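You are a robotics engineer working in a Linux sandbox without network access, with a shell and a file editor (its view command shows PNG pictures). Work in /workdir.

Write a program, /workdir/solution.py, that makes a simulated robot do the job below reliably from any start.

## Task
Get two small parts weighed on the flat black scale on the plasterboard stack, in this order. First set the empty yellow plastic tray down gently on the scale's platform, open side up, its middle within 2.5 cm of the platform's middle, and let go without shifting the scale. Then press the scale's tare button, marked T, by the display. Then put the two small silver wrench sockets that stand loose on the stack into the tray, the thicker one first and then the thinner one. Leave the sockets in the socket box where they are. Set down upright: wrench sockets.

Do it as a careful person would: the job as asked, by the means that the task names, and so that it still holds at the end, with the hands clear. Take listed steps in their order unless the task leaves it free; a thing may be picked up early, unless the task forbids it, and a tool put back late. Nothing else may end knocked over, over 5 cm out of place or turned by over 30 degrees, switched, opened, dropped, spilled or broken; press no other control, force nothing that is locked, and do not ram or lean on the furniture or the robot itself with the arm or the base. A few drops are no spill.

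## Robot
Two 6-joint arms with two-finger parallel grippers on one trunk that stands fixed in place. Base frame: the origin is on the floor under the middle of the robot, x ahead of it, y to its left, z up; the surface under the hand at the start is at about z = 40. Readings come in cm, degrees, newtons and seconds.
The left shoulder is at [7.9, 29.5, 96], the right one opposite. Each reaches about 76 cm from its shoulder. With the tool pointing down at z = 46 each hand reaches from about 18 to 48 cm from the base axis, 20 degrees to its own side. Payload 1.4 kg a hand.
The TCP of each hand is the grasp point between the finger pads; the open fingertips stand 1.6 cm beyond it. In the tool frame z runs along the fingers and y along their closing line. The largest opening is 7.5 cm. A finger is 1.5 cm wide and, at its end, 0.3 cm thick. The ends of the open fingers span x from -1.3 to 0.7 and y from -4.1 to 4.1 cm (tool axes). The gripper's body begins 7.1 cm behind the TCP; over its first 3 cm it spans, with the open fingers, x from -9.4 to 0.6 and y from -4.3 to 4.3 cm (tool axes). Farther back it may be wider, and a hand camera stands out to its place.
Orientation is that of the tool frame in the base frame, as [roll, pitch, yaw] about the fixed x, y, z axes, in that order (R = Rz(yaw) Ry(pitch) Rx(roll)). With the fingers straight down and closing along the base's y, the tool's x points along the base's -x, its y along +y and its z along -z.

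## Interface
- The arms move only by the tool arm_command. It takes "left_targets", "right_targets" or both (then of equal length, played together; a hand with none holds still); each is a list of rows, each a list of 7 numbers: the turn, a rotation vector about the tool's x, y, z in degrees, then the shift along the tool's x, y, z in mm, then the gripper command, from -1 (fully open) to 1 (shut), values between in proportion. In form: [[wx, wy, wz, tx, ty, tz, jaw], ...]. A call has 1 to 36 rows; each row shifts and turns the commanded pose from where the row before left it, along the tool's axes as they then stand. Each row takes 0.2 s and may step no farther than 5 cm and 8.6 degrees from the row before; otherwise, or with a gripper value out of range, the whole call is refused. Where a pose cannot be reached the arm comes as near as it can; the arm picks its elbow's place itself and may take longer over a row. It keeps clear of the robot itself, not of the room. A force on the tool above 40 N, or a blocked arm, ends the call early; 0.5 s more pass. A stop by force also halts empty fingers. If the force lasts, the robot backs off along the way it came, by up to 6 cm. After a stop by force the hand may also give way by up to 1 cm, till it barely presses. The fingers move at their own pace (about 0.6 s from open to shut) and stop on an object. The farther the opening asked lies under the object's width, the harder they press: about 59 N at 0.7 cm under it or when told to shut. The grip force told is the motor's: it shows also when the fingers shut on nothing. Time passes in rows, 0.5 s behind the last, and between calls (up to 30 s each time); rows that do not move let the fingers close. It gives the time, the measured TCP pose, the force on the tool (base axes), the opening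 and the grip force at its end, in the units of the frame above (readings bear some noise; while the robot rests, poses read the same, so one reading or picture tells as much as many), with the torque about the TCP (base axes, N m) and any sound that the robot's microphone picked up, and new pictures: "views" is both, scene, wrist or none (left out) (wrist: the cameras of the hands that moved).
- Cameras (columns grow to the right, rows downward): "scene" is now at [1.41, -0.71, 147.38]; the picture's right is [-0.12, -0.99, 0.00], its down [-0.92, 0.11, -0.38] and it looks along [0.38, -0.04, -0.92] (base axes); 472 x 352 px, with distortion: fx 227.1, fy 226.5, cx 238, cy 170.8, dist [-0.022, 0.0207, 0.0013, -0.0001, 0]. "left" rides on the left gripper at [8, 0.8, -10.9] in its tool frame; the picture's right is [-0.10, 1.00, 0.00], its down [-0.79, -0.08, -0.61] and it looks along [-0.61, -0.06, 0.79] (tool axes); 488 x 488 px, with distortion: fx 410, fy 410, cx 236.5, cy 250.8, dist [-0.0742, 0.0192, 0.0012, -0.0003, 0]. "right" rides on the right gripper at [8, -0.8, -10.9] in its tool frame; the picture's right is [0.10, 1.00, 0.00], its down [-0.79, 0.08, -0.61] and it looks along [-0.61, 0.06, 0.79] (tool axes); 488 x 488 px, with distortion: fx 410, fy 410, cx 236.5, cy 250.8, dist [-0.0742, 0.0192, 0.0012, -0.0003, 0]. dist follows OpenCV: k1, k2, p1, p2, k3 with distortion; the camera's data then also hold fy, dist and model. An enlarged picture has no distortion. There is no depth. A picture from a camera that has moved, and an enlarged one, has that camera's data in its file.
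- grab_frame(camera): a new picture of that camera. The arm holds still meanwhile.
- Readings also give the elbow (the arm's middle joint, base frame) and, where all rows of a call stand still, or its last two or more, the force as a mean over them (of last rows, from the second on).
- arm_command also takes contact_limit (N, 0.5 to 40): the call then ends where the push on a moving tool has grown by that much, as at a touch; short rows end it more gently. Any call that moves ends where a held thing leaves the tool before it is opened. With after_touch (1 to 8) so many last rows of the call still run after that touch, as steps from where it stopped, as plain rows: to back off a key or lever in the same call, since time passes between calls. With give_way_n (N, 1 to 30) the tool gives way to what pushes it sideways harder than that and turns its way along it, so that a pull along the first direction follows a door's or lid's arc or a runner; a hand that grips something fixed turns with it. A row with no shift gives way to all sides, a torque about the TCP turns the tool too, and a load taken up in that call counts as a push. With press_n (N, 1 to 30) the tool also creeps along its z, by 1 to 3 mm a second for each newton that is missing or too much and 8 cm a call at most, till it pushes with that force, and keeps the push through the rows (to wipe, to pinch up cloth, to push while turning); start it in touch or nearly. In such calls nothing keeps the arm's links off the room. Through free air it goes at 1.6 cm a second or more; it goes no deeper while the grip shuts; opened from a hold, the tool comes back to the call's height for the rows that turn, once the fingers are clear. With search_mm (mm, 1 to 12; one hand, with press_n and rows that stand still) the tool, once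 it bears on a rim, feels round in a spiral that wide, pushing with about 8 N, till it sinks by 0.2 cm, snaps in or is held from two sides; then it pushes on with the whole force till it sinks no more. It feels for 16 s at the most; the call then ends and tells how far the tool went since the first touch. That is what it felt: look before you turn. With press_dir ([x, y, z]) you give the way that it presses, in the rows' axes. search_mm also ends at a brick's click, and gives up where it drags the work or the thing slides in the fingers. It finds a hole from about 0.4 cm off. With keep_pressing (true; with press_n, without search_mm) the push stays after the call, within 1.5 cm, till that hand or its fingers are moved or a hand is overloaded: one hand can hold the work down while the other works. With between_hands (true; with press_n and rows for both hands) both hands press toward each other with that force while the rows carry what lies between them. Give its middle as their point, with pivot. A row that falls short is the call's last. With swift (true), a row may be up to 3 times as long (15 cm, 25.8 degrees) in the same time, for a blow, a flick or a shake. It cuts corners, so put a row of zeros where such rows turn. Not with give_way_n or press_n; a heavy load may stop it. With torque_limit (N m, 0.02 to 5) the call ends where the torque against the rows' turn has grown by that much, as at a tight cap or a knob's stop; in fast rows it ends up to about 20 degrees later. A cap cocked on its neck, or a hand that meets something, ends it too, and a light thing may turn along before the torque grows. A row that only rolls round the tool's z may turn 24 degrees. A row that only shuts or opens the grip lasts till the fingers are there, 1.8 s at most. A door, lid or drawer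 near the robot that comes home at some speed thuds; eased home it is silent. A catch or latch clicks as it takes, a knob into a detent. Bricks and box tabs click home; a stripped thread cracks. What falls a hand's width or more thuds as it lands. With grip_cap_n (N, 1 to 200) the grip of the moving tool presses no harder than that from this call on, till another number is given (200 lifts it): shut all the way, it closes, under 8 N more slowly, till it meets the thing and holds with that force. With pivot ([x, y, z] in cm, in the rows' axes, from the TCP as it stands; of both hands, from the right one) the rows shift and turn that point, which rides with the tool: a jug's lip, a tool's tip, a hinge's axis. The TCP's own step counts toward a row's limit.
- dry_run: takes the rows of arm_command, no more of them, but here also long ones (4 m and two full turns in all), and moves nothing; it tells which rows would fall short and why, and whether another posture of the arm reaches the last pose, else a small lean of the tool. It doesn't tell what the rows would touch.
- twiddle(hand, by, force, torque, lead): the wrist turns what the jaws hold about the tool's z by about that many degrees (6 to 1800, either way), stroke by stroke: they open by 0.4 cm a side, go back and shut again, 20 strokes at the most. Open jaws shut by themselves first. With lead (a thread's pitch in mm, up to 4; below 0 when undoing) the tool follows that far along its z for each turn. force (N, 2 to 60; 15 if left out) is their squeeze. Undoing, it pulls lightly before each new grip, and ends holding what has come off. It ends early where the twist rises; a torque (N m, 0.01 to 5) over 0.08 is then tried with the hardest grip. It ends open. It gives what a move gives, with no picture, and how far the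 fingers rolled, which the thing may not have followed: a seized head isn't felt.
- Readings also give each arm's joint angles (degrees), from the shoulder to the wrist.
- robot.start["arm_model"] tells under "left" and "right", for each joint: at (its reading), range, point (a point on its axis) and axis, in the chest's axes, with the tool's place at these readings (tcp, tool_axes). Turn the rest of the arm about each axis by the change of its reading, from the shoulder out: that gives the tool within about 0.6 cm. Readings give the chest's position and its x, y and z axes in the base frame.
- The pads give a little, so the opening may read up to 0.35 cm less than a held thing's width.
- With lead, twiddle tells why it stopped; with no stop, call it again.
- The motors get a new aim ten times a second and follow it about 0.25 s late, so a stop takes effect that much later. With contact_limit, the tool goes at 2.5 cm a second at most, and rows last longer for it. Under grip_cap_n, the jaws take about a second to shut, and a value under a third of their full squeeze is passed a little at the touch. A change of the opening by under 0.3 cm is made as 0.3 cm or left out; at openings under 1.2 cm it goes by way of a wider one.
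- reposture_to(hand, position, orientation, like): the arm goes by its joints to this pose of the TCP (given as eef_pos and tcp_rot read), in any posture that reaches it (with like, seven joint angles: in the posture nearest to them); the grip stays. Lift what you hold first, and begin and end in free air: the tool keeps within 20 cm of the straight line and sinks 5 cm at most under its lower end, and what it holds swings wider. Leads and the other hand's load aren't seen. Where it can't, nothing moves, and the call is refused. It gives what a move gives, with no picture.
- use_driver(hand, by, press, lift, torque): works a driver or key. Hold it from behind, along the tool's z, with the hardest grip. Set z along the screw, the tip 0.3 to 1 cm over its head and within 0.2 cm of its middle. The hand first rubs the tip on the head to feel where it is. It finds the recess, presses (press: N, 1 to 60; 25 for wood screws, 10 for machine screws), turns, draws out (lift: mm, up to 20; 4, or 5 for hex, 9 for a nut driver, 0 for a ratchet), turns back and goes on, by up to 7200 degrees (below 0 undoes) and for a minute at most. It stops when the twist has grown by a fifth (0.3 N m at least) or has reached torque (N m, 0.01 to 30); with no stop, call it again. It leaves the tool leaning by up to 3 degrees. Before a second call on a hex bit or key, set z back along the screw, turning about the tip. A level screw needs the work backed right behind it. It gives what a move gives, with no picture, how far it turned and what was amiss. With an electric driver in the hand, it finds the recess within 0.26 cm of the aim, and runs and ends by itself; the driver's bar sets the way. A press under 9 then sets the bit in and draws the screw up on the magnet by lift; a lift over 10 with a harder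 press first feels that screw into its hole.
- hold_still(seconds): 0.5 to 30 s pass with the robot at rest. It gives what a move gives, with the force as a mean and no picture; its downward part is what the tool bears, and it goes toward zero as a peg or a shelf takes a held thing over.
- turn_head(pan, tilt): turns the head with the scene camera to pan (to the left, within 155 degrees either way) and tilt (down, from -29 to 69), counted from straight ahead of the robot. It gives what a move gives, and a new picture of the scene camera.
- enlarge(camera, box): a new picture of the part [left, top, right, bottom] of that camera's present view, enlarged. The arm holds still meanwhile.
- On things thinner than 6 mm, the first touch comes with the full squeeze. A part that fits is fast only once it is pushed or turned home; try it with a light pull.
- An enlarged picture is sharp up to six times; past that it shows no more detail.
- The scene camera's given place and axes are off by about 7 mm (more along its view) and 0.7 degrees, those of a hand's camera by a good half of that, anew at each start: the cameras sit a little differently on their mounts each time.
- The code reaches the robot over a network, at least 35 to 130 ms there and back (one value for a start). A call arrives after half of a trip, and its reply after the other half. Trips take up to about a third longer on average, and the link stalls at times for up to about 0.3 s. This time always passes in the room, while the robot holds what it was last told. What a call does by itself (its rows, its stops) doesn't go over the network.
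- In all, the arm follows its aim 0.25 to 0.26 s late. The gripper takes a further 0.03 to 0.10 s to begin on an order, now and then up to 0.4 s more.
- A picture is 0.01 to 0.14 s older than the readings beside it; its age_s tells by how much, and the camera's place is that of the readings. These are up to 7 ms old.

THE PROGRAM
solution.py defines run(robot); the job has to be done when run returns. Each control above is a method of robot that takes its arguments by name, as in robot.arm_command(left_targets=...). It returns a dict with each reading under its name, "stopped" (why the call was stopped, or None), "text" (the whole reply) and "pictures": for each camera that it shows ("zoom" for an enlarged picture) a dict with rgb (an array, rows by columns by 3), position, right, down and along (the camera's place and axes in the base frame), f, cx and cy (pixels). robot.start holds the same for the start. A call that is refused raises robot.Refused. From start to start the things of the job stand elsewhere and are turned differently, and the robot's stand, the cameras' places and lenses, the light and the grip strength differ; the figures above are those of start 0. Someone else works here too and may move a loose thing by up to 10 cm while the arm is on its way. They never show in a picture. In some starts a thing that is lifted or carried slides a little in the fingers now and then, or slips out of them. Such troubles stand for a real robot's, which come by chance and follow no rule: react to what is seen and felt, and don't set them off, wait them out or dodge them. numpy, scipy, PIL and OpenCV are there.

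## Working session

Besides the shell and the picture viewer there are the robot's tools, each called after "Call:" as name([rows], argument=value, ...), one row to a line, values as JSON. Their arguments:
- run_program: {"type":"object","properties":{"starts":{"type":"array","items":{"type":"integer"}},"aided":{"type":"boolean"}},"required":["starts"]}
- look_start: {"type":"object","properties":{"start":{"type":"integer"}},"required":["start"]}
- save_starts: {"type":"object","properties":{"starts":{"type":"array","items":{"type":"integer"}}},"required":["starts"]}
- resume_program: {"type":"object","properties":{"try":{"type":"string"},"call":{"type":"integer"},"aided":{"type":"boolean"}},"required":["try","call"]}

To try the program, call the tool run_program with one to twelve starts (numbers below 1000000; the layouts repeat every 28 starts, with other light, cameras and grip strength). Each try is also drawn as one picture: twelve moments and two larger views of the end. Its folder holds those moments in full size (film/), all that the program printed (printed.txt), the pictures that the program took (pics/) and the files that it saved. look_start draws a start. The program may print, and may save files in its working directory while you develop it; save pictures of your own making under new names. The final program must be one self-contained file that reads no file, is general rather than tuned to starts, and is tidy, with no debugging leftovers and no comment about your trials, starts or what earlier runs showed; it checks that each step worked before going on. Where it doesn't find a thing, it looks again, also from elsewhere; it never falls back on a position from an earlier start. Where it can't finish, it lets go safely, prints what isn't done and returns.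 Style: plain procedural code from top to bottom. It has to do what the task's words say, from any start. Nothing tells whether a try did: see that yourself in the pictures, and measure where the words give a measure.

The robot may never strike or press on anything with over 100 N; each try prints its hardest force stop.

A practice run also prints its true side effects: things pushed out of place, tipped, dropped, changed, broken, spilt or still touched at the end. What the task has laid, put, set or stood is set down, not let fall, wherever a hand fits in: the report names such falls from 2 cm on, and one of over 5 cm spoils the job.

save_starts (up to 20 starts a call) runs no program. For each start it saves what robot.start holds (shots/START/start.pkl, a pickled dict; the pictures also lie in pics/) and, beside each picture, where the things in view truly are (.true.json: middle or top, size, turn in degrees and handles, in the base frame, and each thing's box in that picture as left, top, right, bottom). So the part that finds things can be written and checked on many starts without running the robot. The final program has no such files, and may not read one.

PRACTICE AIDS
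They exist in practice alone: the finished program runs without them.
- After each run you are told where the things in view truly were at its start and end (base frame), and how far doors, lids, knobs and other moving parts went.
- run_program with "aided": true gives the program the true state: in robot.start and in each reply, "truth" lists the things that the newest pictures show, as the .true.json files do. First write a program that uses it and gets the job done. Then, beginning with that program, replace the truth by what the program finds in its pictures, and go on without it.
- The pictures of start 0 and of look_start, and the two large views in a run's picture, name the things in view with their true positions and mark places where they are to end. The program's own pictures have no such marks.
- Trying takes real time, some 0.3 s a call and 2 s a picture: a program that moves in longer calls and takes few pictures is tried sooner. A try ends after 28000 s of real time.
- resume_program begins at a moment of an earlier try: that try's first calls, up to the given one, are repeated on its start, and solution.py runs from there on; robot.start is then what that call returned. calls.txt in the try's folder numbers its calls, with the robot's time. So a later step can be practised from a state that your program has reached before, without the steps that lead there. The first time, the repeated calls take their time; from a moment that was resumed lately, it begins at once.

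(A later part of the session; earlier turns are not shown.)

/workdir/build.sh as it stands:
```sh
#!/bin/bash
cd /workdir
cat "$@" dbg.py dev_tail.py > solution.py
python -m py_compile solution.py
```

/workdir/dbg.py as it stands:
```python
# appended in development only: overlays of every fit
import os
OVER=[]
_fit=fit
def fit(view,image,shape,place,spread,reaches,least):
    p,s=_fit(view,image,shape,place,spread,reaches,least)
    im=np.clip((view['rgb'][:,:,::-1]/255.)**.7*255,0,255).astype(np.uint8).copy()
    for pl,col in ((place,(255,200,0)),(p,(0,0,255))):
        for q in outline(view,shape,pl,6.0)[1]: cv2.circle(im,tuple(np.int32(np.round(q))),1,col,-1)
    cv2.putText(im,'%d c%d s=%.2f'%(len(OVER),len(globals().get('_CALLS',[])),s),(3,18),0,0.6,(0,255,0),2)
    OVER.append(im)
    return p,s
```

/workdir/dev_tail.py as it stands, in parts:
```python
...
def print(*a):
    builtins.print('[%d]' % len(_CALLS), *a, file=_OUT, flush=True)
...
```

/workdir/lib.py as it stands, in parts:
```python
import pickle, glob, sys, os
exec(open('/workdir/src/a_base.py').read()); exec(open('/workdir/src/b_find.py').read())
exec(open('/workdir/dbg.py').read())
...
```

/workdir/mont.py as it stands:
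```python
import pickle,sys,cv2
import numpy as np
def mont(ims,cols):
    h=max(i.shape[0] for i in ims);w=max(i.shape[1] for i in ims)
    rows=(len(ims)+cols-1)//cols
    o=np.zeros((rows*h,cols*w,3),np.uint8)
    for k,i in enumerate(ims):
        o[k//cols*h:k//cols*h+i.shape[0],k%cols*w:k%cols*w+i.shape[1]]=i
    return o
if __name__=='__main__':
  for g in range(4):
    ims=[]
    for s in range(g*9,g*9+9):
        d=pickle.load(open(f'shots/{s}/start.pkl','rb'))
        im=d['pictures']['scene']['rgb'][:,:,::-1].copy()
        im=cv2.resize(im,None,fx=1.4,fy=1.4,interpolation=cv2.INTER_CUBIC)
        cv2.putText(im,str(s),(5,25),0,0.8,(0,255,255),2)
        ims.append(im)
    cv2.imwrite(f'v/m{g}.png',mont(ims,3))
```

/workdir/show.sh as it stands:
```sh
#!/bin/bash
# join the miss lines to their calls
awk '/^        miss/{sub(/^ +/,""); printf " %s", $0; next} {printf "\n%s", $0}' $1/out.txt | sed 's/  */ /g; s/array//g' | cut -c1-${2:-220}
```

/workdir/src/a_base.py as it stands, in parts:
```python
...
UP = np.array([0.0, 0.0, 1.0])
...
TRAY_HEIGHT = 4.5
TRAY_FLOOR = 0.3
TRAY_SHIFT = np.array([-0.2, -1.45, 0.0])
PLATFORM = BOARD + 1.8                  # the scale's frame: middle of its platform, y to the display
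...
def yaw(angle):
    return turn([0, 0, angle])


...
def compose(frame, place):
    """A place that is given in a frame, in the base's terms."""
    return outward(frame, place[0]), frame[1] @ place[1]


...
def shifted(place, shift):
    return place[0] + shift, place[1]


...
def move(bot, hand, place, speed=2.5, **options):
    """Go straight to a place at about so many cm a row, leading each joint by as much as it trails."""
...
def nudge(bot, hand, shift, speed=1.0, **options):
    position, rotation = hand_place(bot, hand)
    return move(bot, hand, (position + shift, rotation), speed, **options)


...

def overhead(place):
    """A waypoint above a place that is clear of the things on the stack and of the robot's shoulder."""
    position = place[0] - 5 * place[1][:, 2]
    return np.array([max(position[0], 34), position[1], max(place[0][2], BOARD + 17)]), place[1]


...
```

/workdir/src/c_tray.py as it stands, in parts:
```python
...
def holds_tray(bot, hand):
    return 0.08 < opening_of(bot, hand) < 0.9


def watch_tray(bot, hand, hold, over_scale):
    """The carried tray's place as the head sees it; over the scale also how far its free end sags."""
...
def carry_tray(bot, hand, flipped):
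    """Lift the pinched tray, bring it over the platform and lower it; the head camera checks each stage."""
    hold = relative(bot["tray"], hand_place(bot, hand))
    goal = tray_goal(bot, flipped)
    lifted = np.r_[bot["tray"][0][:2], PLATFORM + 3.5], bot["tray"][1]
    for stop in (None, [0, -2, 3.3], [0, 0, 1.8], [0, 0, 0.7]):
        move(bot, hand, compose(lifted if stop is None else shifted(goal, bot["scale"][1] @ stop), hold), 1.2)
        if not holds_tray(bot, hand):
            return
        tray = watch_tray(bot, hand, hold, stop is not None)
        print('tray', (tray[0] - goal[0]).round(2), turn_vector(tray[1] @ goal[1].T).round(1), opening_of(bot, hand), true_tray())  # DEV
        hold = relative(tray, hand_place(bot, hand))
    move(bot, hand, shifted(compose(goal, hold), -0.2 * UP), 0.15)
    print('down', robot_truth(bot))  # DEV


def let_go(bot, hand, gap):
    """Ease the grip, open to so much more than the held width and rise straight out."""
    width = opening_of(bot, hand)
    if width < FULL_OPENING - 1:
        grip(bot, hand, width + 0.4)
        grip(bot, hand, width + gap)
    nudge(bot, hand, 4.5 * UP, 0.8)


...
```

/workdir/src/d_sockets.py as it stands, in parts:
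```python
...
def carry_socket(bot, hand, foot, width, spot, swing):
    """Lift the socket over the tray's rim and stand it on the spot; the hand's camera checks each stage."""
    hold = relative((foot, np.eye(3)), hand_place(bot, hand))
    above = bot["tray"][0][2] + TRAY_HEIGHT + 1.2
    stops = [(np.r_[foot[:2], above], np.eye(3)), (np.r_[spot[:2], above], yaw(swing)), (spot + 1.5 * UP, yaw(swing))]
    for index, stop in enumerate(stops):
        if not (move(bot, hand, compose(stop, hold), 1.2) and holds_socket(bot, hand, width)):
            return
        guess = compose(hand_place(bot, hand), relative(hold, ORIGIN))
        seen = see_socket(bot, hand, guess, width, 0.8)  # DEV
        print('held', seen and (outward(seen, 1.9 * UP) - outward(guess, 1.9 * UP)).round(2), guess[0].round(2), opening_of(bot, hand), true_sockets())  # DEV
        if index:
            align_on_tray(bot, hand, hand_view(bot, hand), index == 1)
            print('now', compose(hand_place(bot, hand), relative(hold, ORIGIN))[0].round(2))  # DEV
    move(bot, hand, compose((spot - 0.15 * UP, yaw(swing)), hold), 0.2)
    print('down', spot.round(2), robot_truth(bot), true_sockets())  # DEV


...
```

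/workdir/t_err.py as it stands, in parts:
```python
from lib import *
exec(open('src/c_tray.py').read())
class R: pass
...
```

Call:
run_program(starts=[0,13], aided=true)

```text
start 0: the program ran to its end; ended at 130 s after 116 calls; force stops 0; side effects: none; picture: runs/014_start0/film.png
truly, at the start (base frame, cm): tees tray middle [51.5, -28.3, 42.2], turned -178.0 degrees; mixing scale pan top [49.0, 3.2, 41.8], turned -178.0 degrees; mixing scale tare button middle [43.3, 13.4, 41.9], slid to -0.0 (shut 0.0, open 0.2); wrench socket middle [44.6, 21.2, 41.3], turned -104.0 degrees; tees tray top [51.5, -28.3, 40.3], turned -178.0 degrees; wrench socket middle [33.1, 24.5, 41.3], turned 109.0 degrees; mixing scale middle [49.0, 5.0, 40.9], turned -178.0 degrees; grey wire offcut middle [52.9, 37.7, 40.7]; twin and earth drum middle [44.2, 49.0, 45.5], turned -150.0 degrees
truly, at the end (base frame, cm): tees tray middle [49.9, 1.7, 44.0], turned -179.0 degrees; mixing scale pan top [49.0, 3.2, 41.8], turned -178.0 degrees; mixing scale tare button middle [43.3, 13.4, 41.9], slid to -0.0 (shut 0.0, open 0.2); wrench socket middle [46.1, 7.4, 43.5], turned -108.0 degrees; tees tray top [49.9, 1.7, 42.1], turned -179.0 degrees; wrench socket middle [47.8, 1.6, 43.5], turned 78.0 degrees; twin and earth drum middle [44.2, 49.0, 45.5], turned -150.0 degrees; battery pack middle [53.4, -57.9, 43.8], turned -176.0 degrees; grey wire offcut middle [52.9, 37.7, 40.7]
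truly, parts that move: mixing scale tare button slides from 0 (shut) to 2 (open) mm: -0 at the start, -0 to 2 on the way, -0 at the end; bare grinder spindle turns from 0 (shut) to 360 (open) degrees: -0 at the start, -0 to -0 on the way, -0 at the end; black tool case lid turns from 0 (shut) to 105 (open) degrees: -0 at the start, -0 to -0 on the way, -0 at the end; black tool case handle turns from 0 (shut) to 90 (open) degrees: -0 at the start, -0 to -0 on the way, -0 at the end

start 13: the program ran to its end; ended at 133 s after 115 calls; force stops 0; side effects: none; picture: runs/014_start13/film.png
truly, at the start (base frame, cm): tees tray middle [53.2, -30.0, 42.2], turned -178.0 degrees; mixing scale pan top [49.0, 3.2, 41.8], turned -178.0 degrees; mixing scale tare button middle [43.3, 13.4, 41.9], slid to -0.0 (shut 0.0, open 0.2); wrench socket middle [47.0, 19.0, 41.3], turned -180.0 degrees; tees tray top [53.2, -30.0, 40.3], turned -178.0 degrees; wrench socket middle [33.4, 31.2, 41.3], turned -128.0 degrees; mixing scale middle [49.0, 5.0, 40.9], turned -178.0 degrees; grey wire offcut middle [52.9, 37.7, 40.7]; twin and earth drum middle [44.2, 49.0, 45.5], turned -150.0 degrees
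truly, at the end (base frame, cm): tees tray middle [49.7, 1.7, 44.0], turned -178.0 degrees; mixing scale pan top [49.0, 3.2, 41.8], turned -178.0 degrees; mixing scale tare button middle [43.3, 13.4, 41.9], slid to -0.0 (shut 0.0, open 0.2); wrench socket middle [46.0, 7.2, 43.5], turned -121.0 degrees; tees tray top [49.7, 1.7, 42.1], turned -178.0 degrees; wrench socket middle [46.5, 1.5, 43.5], turned -134.0 degrees; twin and earth drum middle [44.2, 49.0, 45.5], turned -150.0 degrees; grey wire offcut middle [52.9, 37.7, 40.7]; battery pack middle [53.4, -57.9, 43.8], turned -176.0 degrees
truly, parts that move: mixing scale tare button slides from 0 (shut) to 2 (open) mm: -0 at the start, -0 to 2 on the way, -0 at the end; bare grinder spindle turns from 0 (shut) to 360 (open) degrees: -0 at the start, -0 to -0 on the way, -0 at the end; black tool case lid turns from 0 (shut) to 105 (open) degrees: -0 at the start, -0 to -0 on the way, -0 at the end; black tool case handle turns from 0 (shut) to 90 (open) degrees: -0 at the start, -0 to -0 on the way, -0 at the end
```

```bash
cd /workdir && ./show.sh runs/014_start0 210 | grep -a -v "^ \." | grep -a -v "button\|on tray" | cut -c1-200; ./show.sh runs/014_start0 170 | grep -a "^ \." | sed -n '/\.6[0-9] /,$p' | head -22
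```

```text
[10] head offset 0.8704836818480663
[13] spare 2.0 right 0 0.0 26
[22] tray in scale [ -6.55 -26.67 -1.8 ] -0.0 ['TRUE', ([43.3, -23.7, 42.2], -178.0, [40.0, 44.5])]
[22] spare 2.0 right 0 0.0 26
[34] tray [ -6.06 -25.73 3.18] [-0.6 0.7 0.5] 0.25 ['TRUE', ([42.7, -23.9, 47.1], -178.0, [44.5, 49.7])]
[36] tray [-0.52 -2.21 3. ] [-2.3 0.2 0.5] 0.25 ['TRUE', ([48.6, -0.5, 47.0], -178.0, [44.4, 49.6])]
[38] tray [-0.17 -0.44 1.68] [-0.4 0.4 -0.5] 0.25 ['TRUE', ([49.0, 1.2, 45.7], -179.0, [43.3, 48.1])]
[40] tray [-0.09 0.07 0.67] [-0.1 0.2 -0.1] 0.25 ['TRUE', ([49.1, 1.7, 44.6], -179.0, [42.3, 47.0])]
[42] down ['TRUE', ([49.5, 1.9, 44.1], -179.0, [41.8, 46.5])]
[48] tray in scale [ 0.29 -1.14 0. ] 0.5 ['TRUE', ([49.5, 2.0, 44.0], -179.0, [41.8, 46.3])]
[56] pressed [ 0.17 -0.17 -0.18] 1
[60] tray in scale [ 0.31 -1.14 0. ] 0.6 ['TRUE', ([49.5, 2.0, 44.0], -179.0, [41.8, 46.3])]
[60] display 0.89 2.85
[63] hole [32.6 24.2 40. ] 1.59 0.78
[63] hole [44.1 21.1 40. ] 1.83 0.74
[63] socket plan 2.0 0.9 left 18 0 [-3.5 5.5 0.3] 0
[66] socket support 0.88 0.87 [ 0.4 2. -0. ]
[66] socket [ 0.46 0.4 -0.18] ('err', [0.28, 0.16, -0.44], [-1.2, 0.7, 1.6]) off [-0.37 -0.33 7.23]
[68] socket support 0.74 0.86 [ 0.2 4. -0.1]
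[68] socket [ 0.13 -0.04 -0.02] ('err', [0.39, 0.2, -0.5], [-1.2, 0.7, 1.6]) off [-0.15 0.09 3.02]
[70] socket support 0.61 0.85 [-0.2 3.4 -0. ]
[70] at socket [-0.11 -0.05 0.04] [ 0.02 -0.04 -0.05]
[73] socket support 0.68 0.86 [-0.8 1.6 0. ]
[73] held [ 0.15 -0.06 -0.1 ] [43.76 21.16 47.27] 2.41 ['TRUE', (2.6, [44.1, 21.3, 48.5], [47.2, 49.8]), (2.3, [33.1, 24.5, 41.3], [40.0, 42.6])]
[75] socket support 0.7 0.93 [-0.9 2.8 -0.1]
[75] held [ 0.12 -0.05 -0.05] [45.27 7.48 47.57] 2.41 ['TRUE', (2.6, [45.9, 8.1, 48.7], [47.4, 50.0]), (2.3, [33.1, 24.5, 41.3], [40.0, 42.6])]
[76] now [45.71 8.01 47.84]
[78] socket support 0.6 0.36 [0. 2.2 0. ]
[78] held None [45.25 7.38 43.66] 2.41 ['TRUE', (2.6, [45.4, 7.5, 44.5], [43.2, 45.9]), (2.3, [33.1, 24.5, 41.3], [40.0, 42.6])]
[79] now [45.06 7.31 43.56]
[81] down [45.3 7.34 42.1 ] ['TRUE', ([49.9, 1.7, 44.0], -179.0, [41.8, 46.3])] ['TRUE', (2.6, [46.2, 7.2, 43.6], [42.2, 44.9]), (2.3, [33.1, 24.5, 41.3], [40.0, 42.6])]
[88] hole [45.7 7.3 42.1] 1.72 0.77
[89] hole [32.6 24.2 40. ] 1.58 0.79
[89] socket plan 2.0 0.9 left 30 0 [-2. 0. 0.3] -30
[92] socket support 0.84 0.86 [-2. 4.1 -0. ]
[92] socket [-0.71 0.52 0.37] ('err', [-0.37, 0.14, 0.12], [-0.7, 2.9, 2.0]) off [ 1.01 -0.67 6.7 ]
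[94] socket support 0.72 0.85 [-1.1 5.7 -0. ]
[94] socket [ 0.25 0.16 -0.05] ('err', [-0.18, -0.02, -0.06], [-0.7, 2.9, 2.0]) off [-0.35 -0.18 2.95]
[96] socket support 0.69 0.8 [-0.9 4.1 -0. ]
[96] socket [-0.02 0.01 -0.02] ('err', [-0.21, -0.03, -0.06], [-0.7, 2.9, 2.0]) off [-0.01 0.04 2.51]
[98] socket support 0.54 0.76 [-0.6 3.2 0. ]
[98] at socket [-0. -0.06 0.08] [-0.05 -0.01 -0.07]
[101] socket support 0.34 0.15 [-5.3 0.7 0. ]
[101] held None [32.24 24.3 47.37] 2.17 ['TRUE', (2.6, [46.1, 7.4, 43.5], [42.2, 44.8]), (2.3, [32.6, 24.7, 48.6], [47.3, 49.9])]
[103] socket support 0.36 0.7 [ 0.9 4.2 -0. ]
[103] held [ 0.35 -0.14 -0.11] [47.42 1.72 47.52] 2.17 ['TRUE', (2.6, [46.1, 7.4, 43.5], [42.2, 44.8]), (2.3, [47.8, 2.9, 48.5], [47.2, 49.8])]
[104] now [47.58 2.83 47.14]
[106] socket support 0.44 0.75 [0.7 1.5 0. ]
[106] held [ 0.25 -0.11 -0.04] [47.45 1.65 43.64] 2.17 ['TRUE', (2.6, [46.1, 7.4, 43.5], [42.2, 44.8]), (2.3, [47.8, 1.7, 45.0], [43.6, 46.4])]
[107] now [47.54 1.6 43.65]
[109] down [47.47 1.65 42.1 ] ['TRUE', ([49.9, 1.7, 44.0], -179.0, [41.8, 46.3])] ['TRUE', (2.6, [46.1, 7.4, 43.5], [42.2, 44.8]), (2.3, [47.8, 1.5, 43.6], [42.2, 45.0])]
[116] hole [45.7 7.4 42.1] 1.65 0.75
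[116] hole [47.5 1.4 42.1] 1.52 0.77
[116] Done.
 .43 44.3 r 2 [49.5, -7.86, 44.56] F [-3.2, -2.1, 4.8] w 0.68 0.1 
 .44 45.5 r 2 [49.44, -7.76, 44.54] F [-1.5, -1.2, 1.8] w 2.3 0.0 
 .45 47.3 r 6 [48.98, -7.85, 48.62] F [7.3, 3.0, -7.7] w 2.3 0.0 miss [-0.46 -0.09 -0.42] [-0.1 0.2 -0. ]
 .46 48.6 r 4 [46.58, -7.96, 56.04] F [5.3, 2.0, -5.4] w 2.3 0.2 miss [-0.21 0.07 -0.19] [-0.4 0.1 0. ]
 .47 52.2 r 15 [29.38, -44.89, 71.42] F [0.5, 0.0, -2.1] w 2.3 0.0 miss [ 0.07 0.1 -0.05] [-0.4 -0.6 -0. ]
 .49 55.9 l 15 [41.78, 15.06, 57.02] F [-3.5, 1.8, 5.4] w 0.0 45.3 miss [0. 0.17 0.02] [-0.2 -0.3 0.6]
 .50 57.5 l 5 [42.76, 14.26, 52.78] F [-2.0, 1.5, 3.8] w 0.0 45.0 miss [ 0.19 -0. 0.09] [ 0.2 -0.2 -0.4]
 .52 59.6 l 7 [43.27, 13.06, 46.67] F [-4.4, 1.2, 5.7] w 0.0 45.5 miss [ 0.12 -0.12 -0.05] [-0.1 -0.2 0.2]
 .54 60.6 l 2 [43.1, 13.09, 44.68] F [-2.8, 1.5, 5.4] w 0.0 45.6 miss [ 0.02 -0.08 -0.05] [ 0.1 -0.2 -0.1]
 .56 62.5 l 6 {'press_n': 3, 'press_dir': ''} [43.24, 13.09, 43.61] F [-4.9, 2.1, 9.0] w 0.0 45.3 ['heard: click']
 .57 63.7 l 3 [42.04, 13.54, 45.21] F [1.8, -0.4, -4.8] w 0.0 45.4 miss [-1.2 0.45 -1.4 ] [-0.3 1. -0.1]
 .58 65.6 l 6 [41.06, 14.53, 57.04] F [1.3, -0.8, -2.7] w 0.0 44.6 miss [ 0.22 -0.01 0.05] [ 0.3 -0.6 -0.4]
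 .59 68.5 l 12 [30.04, 44.45, 72.0] F [-0.8, -2.3, -0.5] w 0.0 45.3 miss [0.13 0.02 0.12] [ 0.2 -0.1 -0. ]
 .64 72.5 l 13 [42.23, 20.47, 56.84] F [-2.3, 1.3, 3.1] w 3.8 0.1 miss [ 0.09 -0.02 -0.02] [-0. 0. 0.3]
 .65 74.5 l 7 [43.78, 20.56, 49.32] F [-1.8, -0.6, 3.1] w 3.8 0.1 miss [0.09 0.07 0.05] [ 0. -0.3 -0.1]
 .67 76.0 l 4 [44.13, 20.95, 45.09] F [-3.4, 0.7, 6.0] w 3.8 0.0 miss [-0.02 0.06 0. ] [-0.1 0. -0.3]
 .69 77.9 l 6 [44.29, 20.81, 42.02] F [-2.7, 1.2, 6.6] w 3.8 0.0 miss [ 0.02 -0.04 -0.05] [0. 0.1 0.1]
 .71 79.2 l 2 {'grip_cap_n': 200} [44.27, 20.82, 42.04] F [-2.6, 1.1, 4.1] w 2.41 59.5 
 .72 81.2 l 7 [43.94, 20.92, 49.31] F [1.3, -0.8, -4.3] w 2.41 59.5 miss [-0.33 0.1 -0.22] [-0.1 0.7 0.2]
 .74 84.3 l 12 [45.44, 7.24, 49.61] F [-2.9, 2.8, 3.4] w 2.41 58.8 miss [-0.01 0.13 0.07] [0. 0.4 0.3]
 .77 86.0 l 4 [44.9, 6.62, 45.42] F [-4.2, 3.3, 4.8] w 2.41 59.8 miss [-0.05 0.03 0.06] [0. 0.2 0.1]
 .80 88.6 l 9 [45.6, 6.3, 44.44] F [-4.2, 2.4, 8.4] w 2.41 58.5 miss [ 0.45 -0.34 0.63] [ 0. -0. -0.1]
```

```bash
cd /workdir && python - <<'E'
import glob,cv2
from mont import mont
fs=sorted(glob.glob('runs/014_start0/over_*.jpg'))
ims=[cv2.imread(f) for f in fs]
ims=[i for i in ims if i.shape[0]==488]
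print(len(ims))
ims=ims[-17:]
keep=[1,3,5,7,9,10,12,13]
cv2.imwrite('v/a.png',mont([cv2.resize(i,None,fx=.6,fy=.6,interpolation=cv2.INTER_AREA) for i in ims],6))
E
```

```text
40
```

View /workdir/v/a.png

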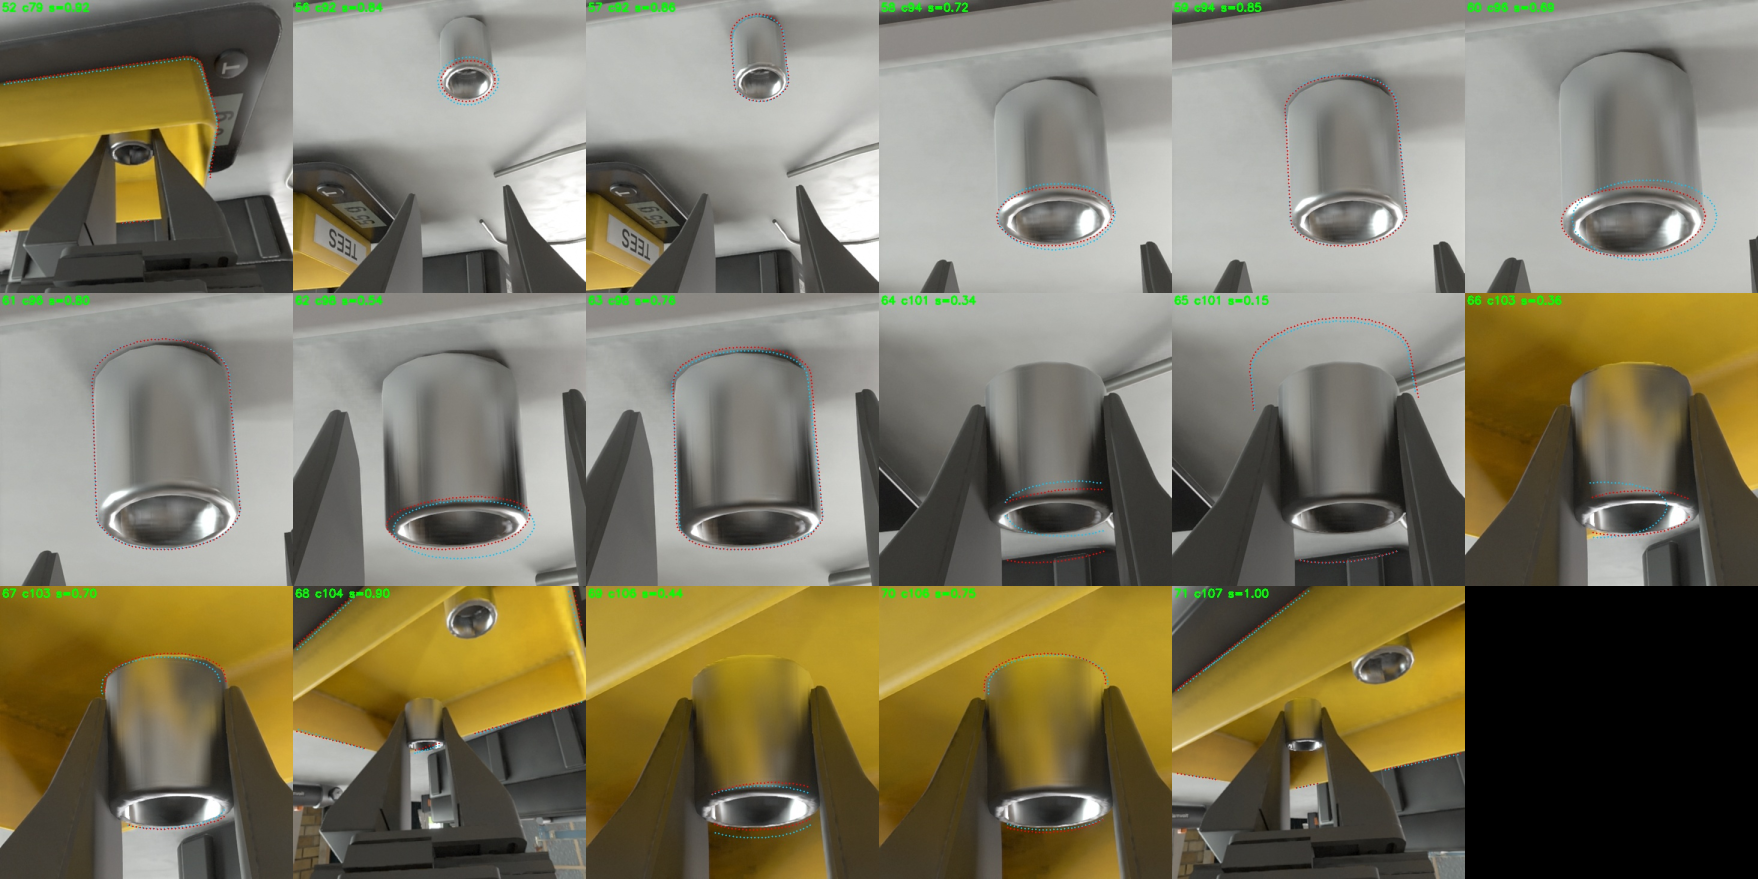

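```bash
cd /workdir && python - <<'E'
a=open('src/a_base.py').read()
a=a.replace("TRAY_FLOOR = 0.3","TRAY_FLOOR = 0.4")
a=a.replace('''def overhead(place):''','''def yielding(bot, hand, point):
    """The way that the hand gives for each cm that it is pushed up. A thing set down along it is not dragged."""
    away = point - bot[hand]["shoulder"]
    return np.r_[-away[2] * away[:2] / (away[:2] @ away[:2]), 1.0]


def overhead(place):''')
open('src/a_base.py','w').write(a)
c=open('src/c_tray.py').read()
c=c.replace('''    lifted = np.r_[bot["tray"][0][:2], PLATFORM + 3.5], bot["tray"][1]
    for stop in (None, [0, -2, 3.3], [0, 0, 1.8], [0, 0, 0.7]):
        move(bot, hand, compose(lifted if stop is None else shifted(goal, bot["scale"][1] @ stop), hold), 1.2)
        if not holds_tray(bot, hand):
            return
        tray = watch_tray(bot, hand, hold, stop is not None)
''','''    way = yielding(bot, hand, compose(goal, hold)[0])
    stops = [(np.r_[bot["tray"][0][:2], PLATFORM + 3.5], bot["tray"][1]), shifted(goal, 3.3 * UP),
             shifted(goal, 0.7 * way + UP), shifted(goal, 0.7 * way)]
    for index, stop in enumerate(stops):
        if not (move(bot, hand, compose(stop, hold), 1.2) and holds_tray(bot, hand)):
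            return
        tray = watch_tray(bot, hand, hold, index > 0)
''')
c=c.replace("shifted(compose(goal, hold), -0.2 * UP), 0.15)","shifted(compose(goal, hold), -0.1 * way), 0.2)")
c=c.replace("nudge(bot, hand, 4.5 * UP, 0.8)","nudge(bot, hand, 5.5 * UP, 0.8)")
open('src/c_tray.py','w').write(c)
d=open('src/d_sockets.py').read()
d=d.replace('''    stops = [(np.r_[foot[:2], above], np.eye(3)), (np.r_[spot[:2], above], yaw(swing)), (spot + 1.5 * UP, yaw(swing))]
''','''    last = spot + yielding(bot, hand, spot)
    stops = [(np.r_[foot[:2], above], np.eye(3)), (np.r_[last[:2], above], yaw(swing)), (last, yaw(swing))]
''')
d=d.replace("compose((spot - 0.15 * UP, yaw(swing)), hold), 0.2)","compose((spot, yaw(swing)), hold), 0.25)")
open('src/d_sockets.py','w').write(d)
E
./build.sh src/a_base.py src/b_find.py src/c_tray.py src/d_sockets.py && echo ok
```

```text
ok
```

Call:
run_program(starts=[5,7,8,9,10,11,12,14], aided=true)

```text
start 5: the program ran to its end; ended at 124 s after 104 calls; force stops 0; side effects: none; picture: runs/015_start5/film.png
truly, at the start (base frame, cm): tees tray middle [55.3, -32.9, 42.2], turned -178.0 degrees; mixing scale pan top [49.0, -1.8, 41.8], turned -178.0 degrees; mixing scale tare button middle [43.3, 8.4, 41.9], slid to -0.0 (shut 0.0, open 0.2); wrench socket middle [47.0, 14.0, 41.3], turned 180.0 degrees; tees tray top [55.3, -32.9, 40.3], turned -178.0 degrees; wrench socket middle [35.5, 23.3, 41.3], turned -15.0 degrees; mixing scale middle [49.0, 0.0, 40.9], turned -178.0 degrees; battery pack middle [53.4, -62.9, 43.8], turned -176.0 degrees; grey wire offcut middle [52.9, 32.7, 40.7]; twin and earth drum middle [44.2, 44.0, 45.5], turned -150.0 degrees; angle grinder middle [69.3, -61.3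, 46.0], turned -176.0 degrees
truly, at the end (base frame, cm): tees tray middle [49.3, -3.2, 44.0], turned -179.0 degrees; mixing scale pan top [49.0, -1.8, 41.8], turned -178.0 degrees; mixing scale tare button middle [43.3, 8.4, 41.9], slid to -0.0 (shut 0.0, open 0.2); wrench socket middle [45.6, 2.3, 43.5], turned -121.0 degrees; tees tray top [49.3, -3.2, 42.1], turned -179.0 degrees; wrench socket middle [50.0, -0.8, 43.5], turned -30.0 degrees; twin and earth drum middle [44.2, 44.0, 45.5], turned -150.0 degrees; grey wire offcut middle [52.9, 32.7, 40.7]; battery pack middle [53.4, -62.9, 43.8], turned -176.0 degrees
truly, parts that move: mixing scale tare button slides from 0 (shut) to 2 (open) mm: -0 at the start, -0 to 2 on the way, -0 at the end; bare grinder spindle turns from 0 (shut) to 360 (open) degrees: -0 at the start, -0 to -0 on the way, -0 at the end; angle grinder switch slides from 0 (shut) to 12 (open) mm: 0 at the start, 0 to 0 on the way, 0 at the end; black tool case lid turns from 0 (shut) to 105 (open) degrees: -0 at the start, -0 to -0 on the way, -0 at the end; black tool case handle turns from 0 (shut) to 90 (open) degrees: -0 at the start, -0 to -0 on the way, -0 at the end

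start 7: the program ran to its end; ended at 142 s after 123 calls; force stops 0; side effects: none; picture: runs/015_start7/film.png
truly, at the start (base frame, cm): tees tray middle [54.5, -23.9, 42.2], turned -178.0 degrees; mixing scale pan top [49.0, 3.2, 41.8], turned -178.0 degrees; mixing scale tare button middle [43.3, 13.4, 41.9], slid to -0.0 (shut 0.0, open 0.2); wrench socket middle [47.3, 21.0, 41.3], turned -40.0 degrees; tees tray top [54.5, -23.9, 40.3], turned -178.0 degrees; wrench socket middle [34.9, 18.7, 41.3], turned 2.0 degrees; mixing scale middle [49.0, 5.0, 40.9], turned -178.0 degrees; battery pack middle [53.4, -57.9, 43.8], turned -176.0 degrees; grey wire offcut middle [52.9, 37.7, 40.7]; twin and earth drum middle [44.2, 49.0, 45.5], turned -150.0 degrees
truly, at the end (base frame, cm): tees tray middle [49.5, 1.7, 44.0], turned -179.0 degrees; mixing scale pan top [49.0, 3.2, 41.8], turned -178.0 degrees; mixing scale tare button middle [43.3, 13.4, 41.9], slid to -0.0 (shut 0.0, open 0.2); wrench socket middle [45.9, 7.0, 43.5], turned -40.0 degrees; tees tray top [49.5, 1.7, 42.1], turned -179.0 degrees; wrench socket middle [46.1, 1.5, 43.5], turned -5.0 degrees; twin and earth drum middle [44.2, 49.0, 45.5], turned -150.0 degrees; battery pack middle [53.4, -57.9, 43.8], turned -176.0 degrees; grey wire offcut middle [52.9, 37.7, 40.7]
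truly, parts that move: mixing scale tare button slides from 0 (shut) to 2 (open) mm: -0 at the start, -0 to 2 on the way, -0 at the end; angle grinder switch slides from 0 (shut) to 12 (open) mm: 0 at the start, 0 to 0 on the way, 0 at the end; bare grinder spindle turns from 0 (shut) to 360 (open) degrees: -0 at the start, -0 to -0 on the way, -0 at the end; black tool case lid turns from 0 (shut) to 105 (open) degrees: -0 at the start, -0 to -0 on the way, -0 at the end; black tool case handle turns from 0 (shut) to 90 (open) degrees: -0 at the start, -0 to -0 on the way, -0 at the end

start 8: the program ran to its end; ended at 124 s after 107 calls; force stops 0; side effects: none; picture: runs/015_start8/film.png
truly, at the start (base frame, cm): tees tray middle [55.4, -17.9, 42.2], turned -178.0 degrees; mixing scale pan top [49.0, 8.2, 41.8], turned -178.0 degrees; mixing scale tare button middle [43.3, 18.4, 41.9], slid to -0.0 (shut 0.0, open 0.2); wrench socket middle [47.0, 24.0, 41.3], turned -180.0 degrees; tees tray top [55.4, -17.9, 40.3], turned -178.0 degrees; wrench socket middle [34.8, 25.4, 41.3], turned -88.0 degrees; battery pack middle [53.4, -52.9, 43.8], turned -176.0 degrees; mixing scale middle [49.0, 10.0, 40.9], turned -178.0 degrees; grey wire offcut middle [52.9, 42.7, 40.7]; twin and earth drum middle [44.2, 54.0, 45.5], turned -150.0 degrees; angle grinder middle [69.3, -51.3, 46.0], turned -176.0 degrees; angle grinder switch middle [71.8, -51.6, 46.8], slid to 0.0 (shut 0.0, open 1.2)
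truly, at the end (base frame, cm): tees tray middle [49.1, 6.8, 44.0], turned -179.0 degrees; mixing scale pan top [49.0, 8.2, 41.8], turned -178.0 degrees; mixing scale tare button middle [43.3, 18.4, 41.9], slid to -0.0 (shut 0.0, open 0.2); wrench socket middle [45.4, 12.3, 43.5], turned 122.0 degrees; tees tray top [49.1, 6.8, 42.1], turned -179.0 degrees; wrench socket middle [45.3, 6.5, 43.5], turned -89.0 degrees; twin and earth drum middle [44.2, 54.0, 45.5], turned -150.0 degrees; battery pack middle [53.4, -52.9, 43.8], turned -176.0 degrees; grey wire offcut middle [52.9, 42.7, 40.7]
truly, parts that move: mixing scale tare button slides from 0 (shut) to 2 (open) mm: -0 at the start, -0 to 1.2 on the way, -0 at the end; angle grinder switch slides from 0 (shut) to 12 (open) mm: 0 at the start, 0 to 0 on the way, 0 at the end; black tool case lid turns from 0 (shut) to 105 (open) degrees: -0 at the start, -0 to -0 on the way, -0 at the end; black tool case handle turns from 0 (shut) to 90 (open) degrees: -0 at the start, -0 to -0 on the way, -0 at the end

start 9: the program ran to its end; ended at 124 s after 110 calls; force stops 0; side effects: none; picture: runs/015_start9/film.png
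truly, at the start (base frame, cm): tees tray middle [51.8, -27.3, 42.2], turned -178.0 degrees; mixing scale pan top [49.0, 3.2, 41.8], turned -178.0 degrees; mixing scale tare button middle [43.3, 13.4, 41.9], slid to -0.0 (shut 0.0, open 0.2); wrench socket middle [45.9, 20.1, 41.3], turned -135.0 degrees; tees tray top [51.8, -27.3, 40.3], turned -178.0 degrees; wrench socket middle [38.2, 20.6, 41.3], turned -66.0 degrees; mixing scale middle [49.0, 5.0, 40.9], turned -178.0 degrees; battery pack middle [53.4, -57.9, 43.8], turned -176.0 degrees; grey wire offcut middle [52.9, 37.7, 40.7]; twin and earth drum middle [44.2, 49.0, 45.5], turned -150.0 degrees; angle grinder middle [69.3, -56.3, 46.0], turned -176.0 degrees; angle grinder switch middle [71.8, -56.6, 46.8], slid to 0.0 (shut 0.0, open 1.2)
truly, at the end (base frame, cm): tees tray middle [49.9, 2.0, 44.0], turned -179.0 degrees; mixing scale pan top [49.0, 3.2, 41.8], turned -178.0 degrees; mixing scale tare button middle [43.3, 13.4, 41.9], slid to -0.0 (shut 0.0, open 0.2); wrench socket middle [45.9, 7.6, 43.5], turned -135.0 degrees; tees tray top [49.9, 2.0, 42.1], turned -179.0 degrees; wrench socket middle [47.6, 1.8, 43.5], turned -97.0 degrees; twin and earth drum middle [44.2, 49.0, 45.5], turned -150.0 degrees; battery pack middle [53.4, -57.9, 43.8], turned -176.0 degrees; grey wire offcut middle [52.9, 37.7, 40.7]
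truly, parts that move: mixing scale tare button slides from 0 (shut) to 2 (open) mm: -0 at the start, -0 to 2 on the way, -0 at the end; angle grinder switch slides from 0 (shut) to 12 (open) mm: 0 at the start, 0 to 0 on the way, 0 at the end; bare grinder spindle turns from 0 (shut) to 360 (open) degrees: -0 at the start, -0 to -0 on the way, -0 at the end; black tool case lid turns from 0 (shut) to 105 (open) degrees: -0 at the start, -0 to -0 on the way, -0 at the end; black tool case handle turns from 0 (shut) to 90 (open) degrees: -0 at the start, -0 to -0 on the way, -0 at the end

start 10: the program ran to its end; ended at 91 s after 81 calls; force stops 0; side effects: none; picture: runs/015_start10/film.png
truly, at the start (base frame, cm): tees tray middle [58.7, -26.8, 42.2], turned -178.0 degrees; mixing scale pan top [54.0, 3.2, 41.8], turned -178.0 degrees; mixing scale tare button middle [48.3, 13.4, 41.9], slid to -0.0 (shut 0.0, open 0.2); wrench socket middle [52.0, 19.0, 41.3], turned -180.0 degrees; tees tray top [58.7, -26.8, 40.3], turned -178.0 degrees; wrench socket middle [37.8, 20.0, 41.3], turned 58.0 degrees; mixing scale middle [54.0, 5.0, 40.9], turned -178.0 degrees; grey wire offcut middle [57.9, 37.7, 40.7]; twin and earth drum middle [49.2, 49.0, 45.5], turned -150.0 degrees
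truly, at the end (base frame, cm): tees tray middle [54.4, 1.8, 44.0], turned -179.0 degrees; mixing scale pan top [54.0, 3.2, 41.8], turned -178.0 degrees; mixing scale tare button middle [48.3, 13.4, 41.9], slid to -0.0 (shut 0.0, open 0.2); wrench socket middle [50.3, 7.0, 43.5], turned 179.0 degrees; tees tray top [54.4, 1.8, 42.1], turned -179.0 degrees; wrench socket middle [37.8, 20.0, 41.3], turned 58.0 degrees; twin and earth drum middle [49.2, 49.0, 45.5], turned -150.0 degrees; battery pack middle [58.4, -57.9, 43.8], turned -176.0 degrees; grey wire offcut middle [57.9, 37.7, 40.7]
truly, parts that move: mixing scale tare button slides from 0 (shut) to 2 (open) mm: -0 at the start, -0 to 1.7 on the way, -0 at the end; angle grinder switch slides from 0 (shut) to 12 (open) mm: 0 at the start, 0 to 0 on the way, 0 at the end; black tool case lid turns from 0 (shut) to 105 (open) degrees: -0 at the start, -0 to -0 on the way, -0 at the end; black tool case handle turns from 0 (shut) to 90 (open) degrees: -0 at the start, -0 to -0 on the way, -0 at the end
)
    ~~~~^^^^^^^^^^^^^^^
  File "solution.py", line 957, in run
    load_tray(bot)
    ~~~~~~~~~^^^^^
  File "solution.py", line 939, in load_tray
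    hand, grasp, spot, swing = plan_socket(bot, foot, width, [other[0] for other in inside + loose[1:]])
                               ~~~~~~~~~~~^^^^^^^^^^^^^^^^^^^^^^^^^^^^^^^^^^^^^^^^^^^^^^^^^^^^^^^^^^^^^^
  File "solution.py", line 875, in plan_socket
    give_up("a socket lies out of reach")
    ~~~~~~~^^^^^^^^^^^^^^^^^^^^^^^^^^^^^^
  File "solution.py", line 48, in give_up
    raise Stuck(reason)
<run_path>.Stuck: a socket lies out of reach

start 11: the program ran to its end; ended at 123 s after 110 calls; force stops 0; side effects: none; picture: runs/015_start11/film.png
truly, at the start (base frame, cm): tees tray middle [56.3, -20.9, 42.2], turned -178.0 degrees; mixing scale pan top [49.0, 3.2, 41.8], turned -178.0 degrees; mixing scale tare button middle [43.3, 13.4, 41.9], slid to -0.0 (shut 0.0, open 0.2); wrench socket middle [47.0, 19.0, 41.3], turned -180.0 degrees; tees tray top [56.3, -20.9, 40.3], turned -178.0 degrees; wrench socket middle [36.1, 24.9, 41.3], turned 160.0 degrees; battery pack middle [53.4, -57.9, 43.8], turned -176.0 degrees; mixing scale middle [49.0, 5.0, 40.9], turned -178.0 degrees; grey wire offcut middle [52.9, 37.7, 40.7]; twin and earth drum middle [44.2, 49.0, 45.5], turned -150.0 degrees
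truly, at the end (base frame, cm): tees tray middle [49.8, 2.0, 44.0], turned -178.0 degrees; mixing scale pan top [49.0, 3.2, 41.8], turned -178.0 degrees; mixing scale tare button middle [43.3, 13.4, 41.9], slid to -0.0 (shut 0.0, open 0.2); wrench socket middle [45.9, 7.5, 43.5], turned -121.0 degrees; tees tray top [49.8, 2.0, 42.1], turned -178.0 degrees; wrench socket middle [46.4, 1.9, 43.5], turned 159.0 degrees; twin and earth drum middle [44.2, 49.0, 45.5], turned -150.0 degrees; battery pack middle [53.4, -57.9, 43.8], turned -176.0 degrees; grey wire offcut middle [52.9, 37.7, 40.7]
truly, parts that move: mixing scale tare button slides from 0 (shut) to 2 (open) mm: -0 at the start, -0 to 1.9 on the way, -0 at the end; bare grinder spindle turns from 0 (shut) to 360 (open) degrees: -0 at the start, -0 to -0 on the way, -0 at the end; black tool case lid turns from 0 (shut) to 105 (open) degrees: -0 at the start, -0 to -0 on the way, -0 at the end; black tool case handle turns from 0 (shut) to 90 (open) degrees: -0 at the start, -0 to -0 on the way, -0 at the end

start 12: the program ran to its end; ended at 126 s after 112 calls; force stops 0; side effects: none; picture: runs/015_start12/film.png
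truly, at the start (base frame, cm): tees tray middle [44.0, -18.8, 42.2], turned -178.0 degrees; mixing scale pan top [44.1, 3.2, 41.8], turned -178.0 degrees; mixing scale tare button middle [38.3, 13.4, 41.9], slid to -0.0 (shut 0.0, open 0.2); wrench socket middle [37.6, 19.9, 41.3], turned 57.0 degrees; tees tray top [44.0, -18.8, 40.3], turned -178.0 degrees; wrench socket middle [29.4, 26.2, 41.3], turned 83.0 degrees; mixing scale middle [44.0, 5.0, 40.9], turned -178.0 degrees; grey wire offcut middle [47.9, 37.7, 40.7]; twin and earth drum middle [39.2, 49.0, 45.5], turned -150.0 degrees
truly, at the end (base frame, cm): tees tray middle [44.4, 2.1, 44.0], turned -178.0 degrees; mixing scale pan top [44.1, 3.2, 41.8], turned -178.0 degrees; mixing scale tare button middle [38.3, 13.4, 41.9], slid to -0.0 (shut 0.0, open 0.2); wrench socket middle [40.4, 7.6, 43.5], turned 57.0 degrees; tees tray top [44.4, 2.1, 42.1], turned -178.0 degrees; wrench socket middle [40.7, 2.1, 43.5], turned 76.0 degrees; twin and earth drum middle [39.2, 49.0, 45.5], turned -150.0 degrees; battery pack middle [48.4, -57.9, 43.8], turned -176.0 degrees; grey wire offcut middle [47.9, 37.7, 40.7]; angle grinder middle [64.3, -56.3, 46.0], turned -176.0 degrees
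truly, parts that move: mixing scale tare button slides from 0 (shut) to 2 (open) mm: -0 at the start, -0 to 2 on the way, -0 at the end; bare grinder spindle turns from 0 (shut) to 360 (open) degrees: -0 at the start, -0 to -0 on the way, -0 at the end; black tool case lid turns from 0 (shut) to 105 (open) degrees: -0 at the start, -0 to -0 on the way, -0 at the end; black tool case handle turns from 0 (shut) to 90 (open) degrees: -0 at the start, -0 to -0 on the way, -0 at the end

start 14: the program ran to its end; ended at 129 s after 111 calls; force stops 0; side effects: none; picture: runs/015_start14/film.png
truly, at the start (base frame, cm): tees tray middle [53.9, -30.3, 42.2], turned -178.0 degrees; mixing scale pan top [49.1, 3.2, 41.8], turned -178.0 degrees; mixing scale tare button middle [43.3, 13.4, 41.9], slid to -0.0 (shut 0.0, open 0.2); wrench socket middle [47.0, 19.0, 41.3], turned 180.0 degrees; tees tray top [53.9, -30.3, 40.3], turned -178.0 degrees; wrench socket middle [32.2, 32.1, 41.3], turned -21.0 degrees; mixing scale middle [49.0, 5.0, 40.9], turned -178.0 degrees; grey wire offcut middle [52.9, 37.7, 40.7]
truly, at the end (base frame, cm): tees tray middle [50.0, 2.0, 44.0], turned -179.0 degrees; mixing scale pan top [49.1, 3.2, 41.8], turned -178.0 degrees; mixing scale tare button middle [43.3, 13.4, 41.9], slid to -0.0 (shut 0.0, open 0.2); wrench socket middle [46.0, 7.6, 43.5], turned -123.0 degrees; tees tray top [50.0, 2.0, 42.1], turned -179.0 degrees; wrench socket middle [46.5, 1.4, 43.5], turned -21.0 degrees; twin and earth drum middle [44.2, 49.0, 45.5], turned -150.0 degrees; battery pack middle [53.4, -57.9, 43.8], turned -176.0 degrees; grey wire offcut middle [52.9, 37.7, 40.7]
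truly, parts that move: mixing scale tare button slides from 0 (shut) to 2 (open) mm: -0 at the start, -0 to 2 on the way, -0 at the end; angle grinder switch slides from 0 (shut) to 12 (open) mm: 0 at the start, 0 to 0 on the way, 0 at the end; black tool case lid turns from 0 (shut) to 105 (open) degrees: -0 at the start, -0 to -0 on the way, -0 at the end; black tool case handle turns from 0 (shut) to 90 (open) degrees: -0 at the start, -0 to -0 on the way, -0 at the end
```

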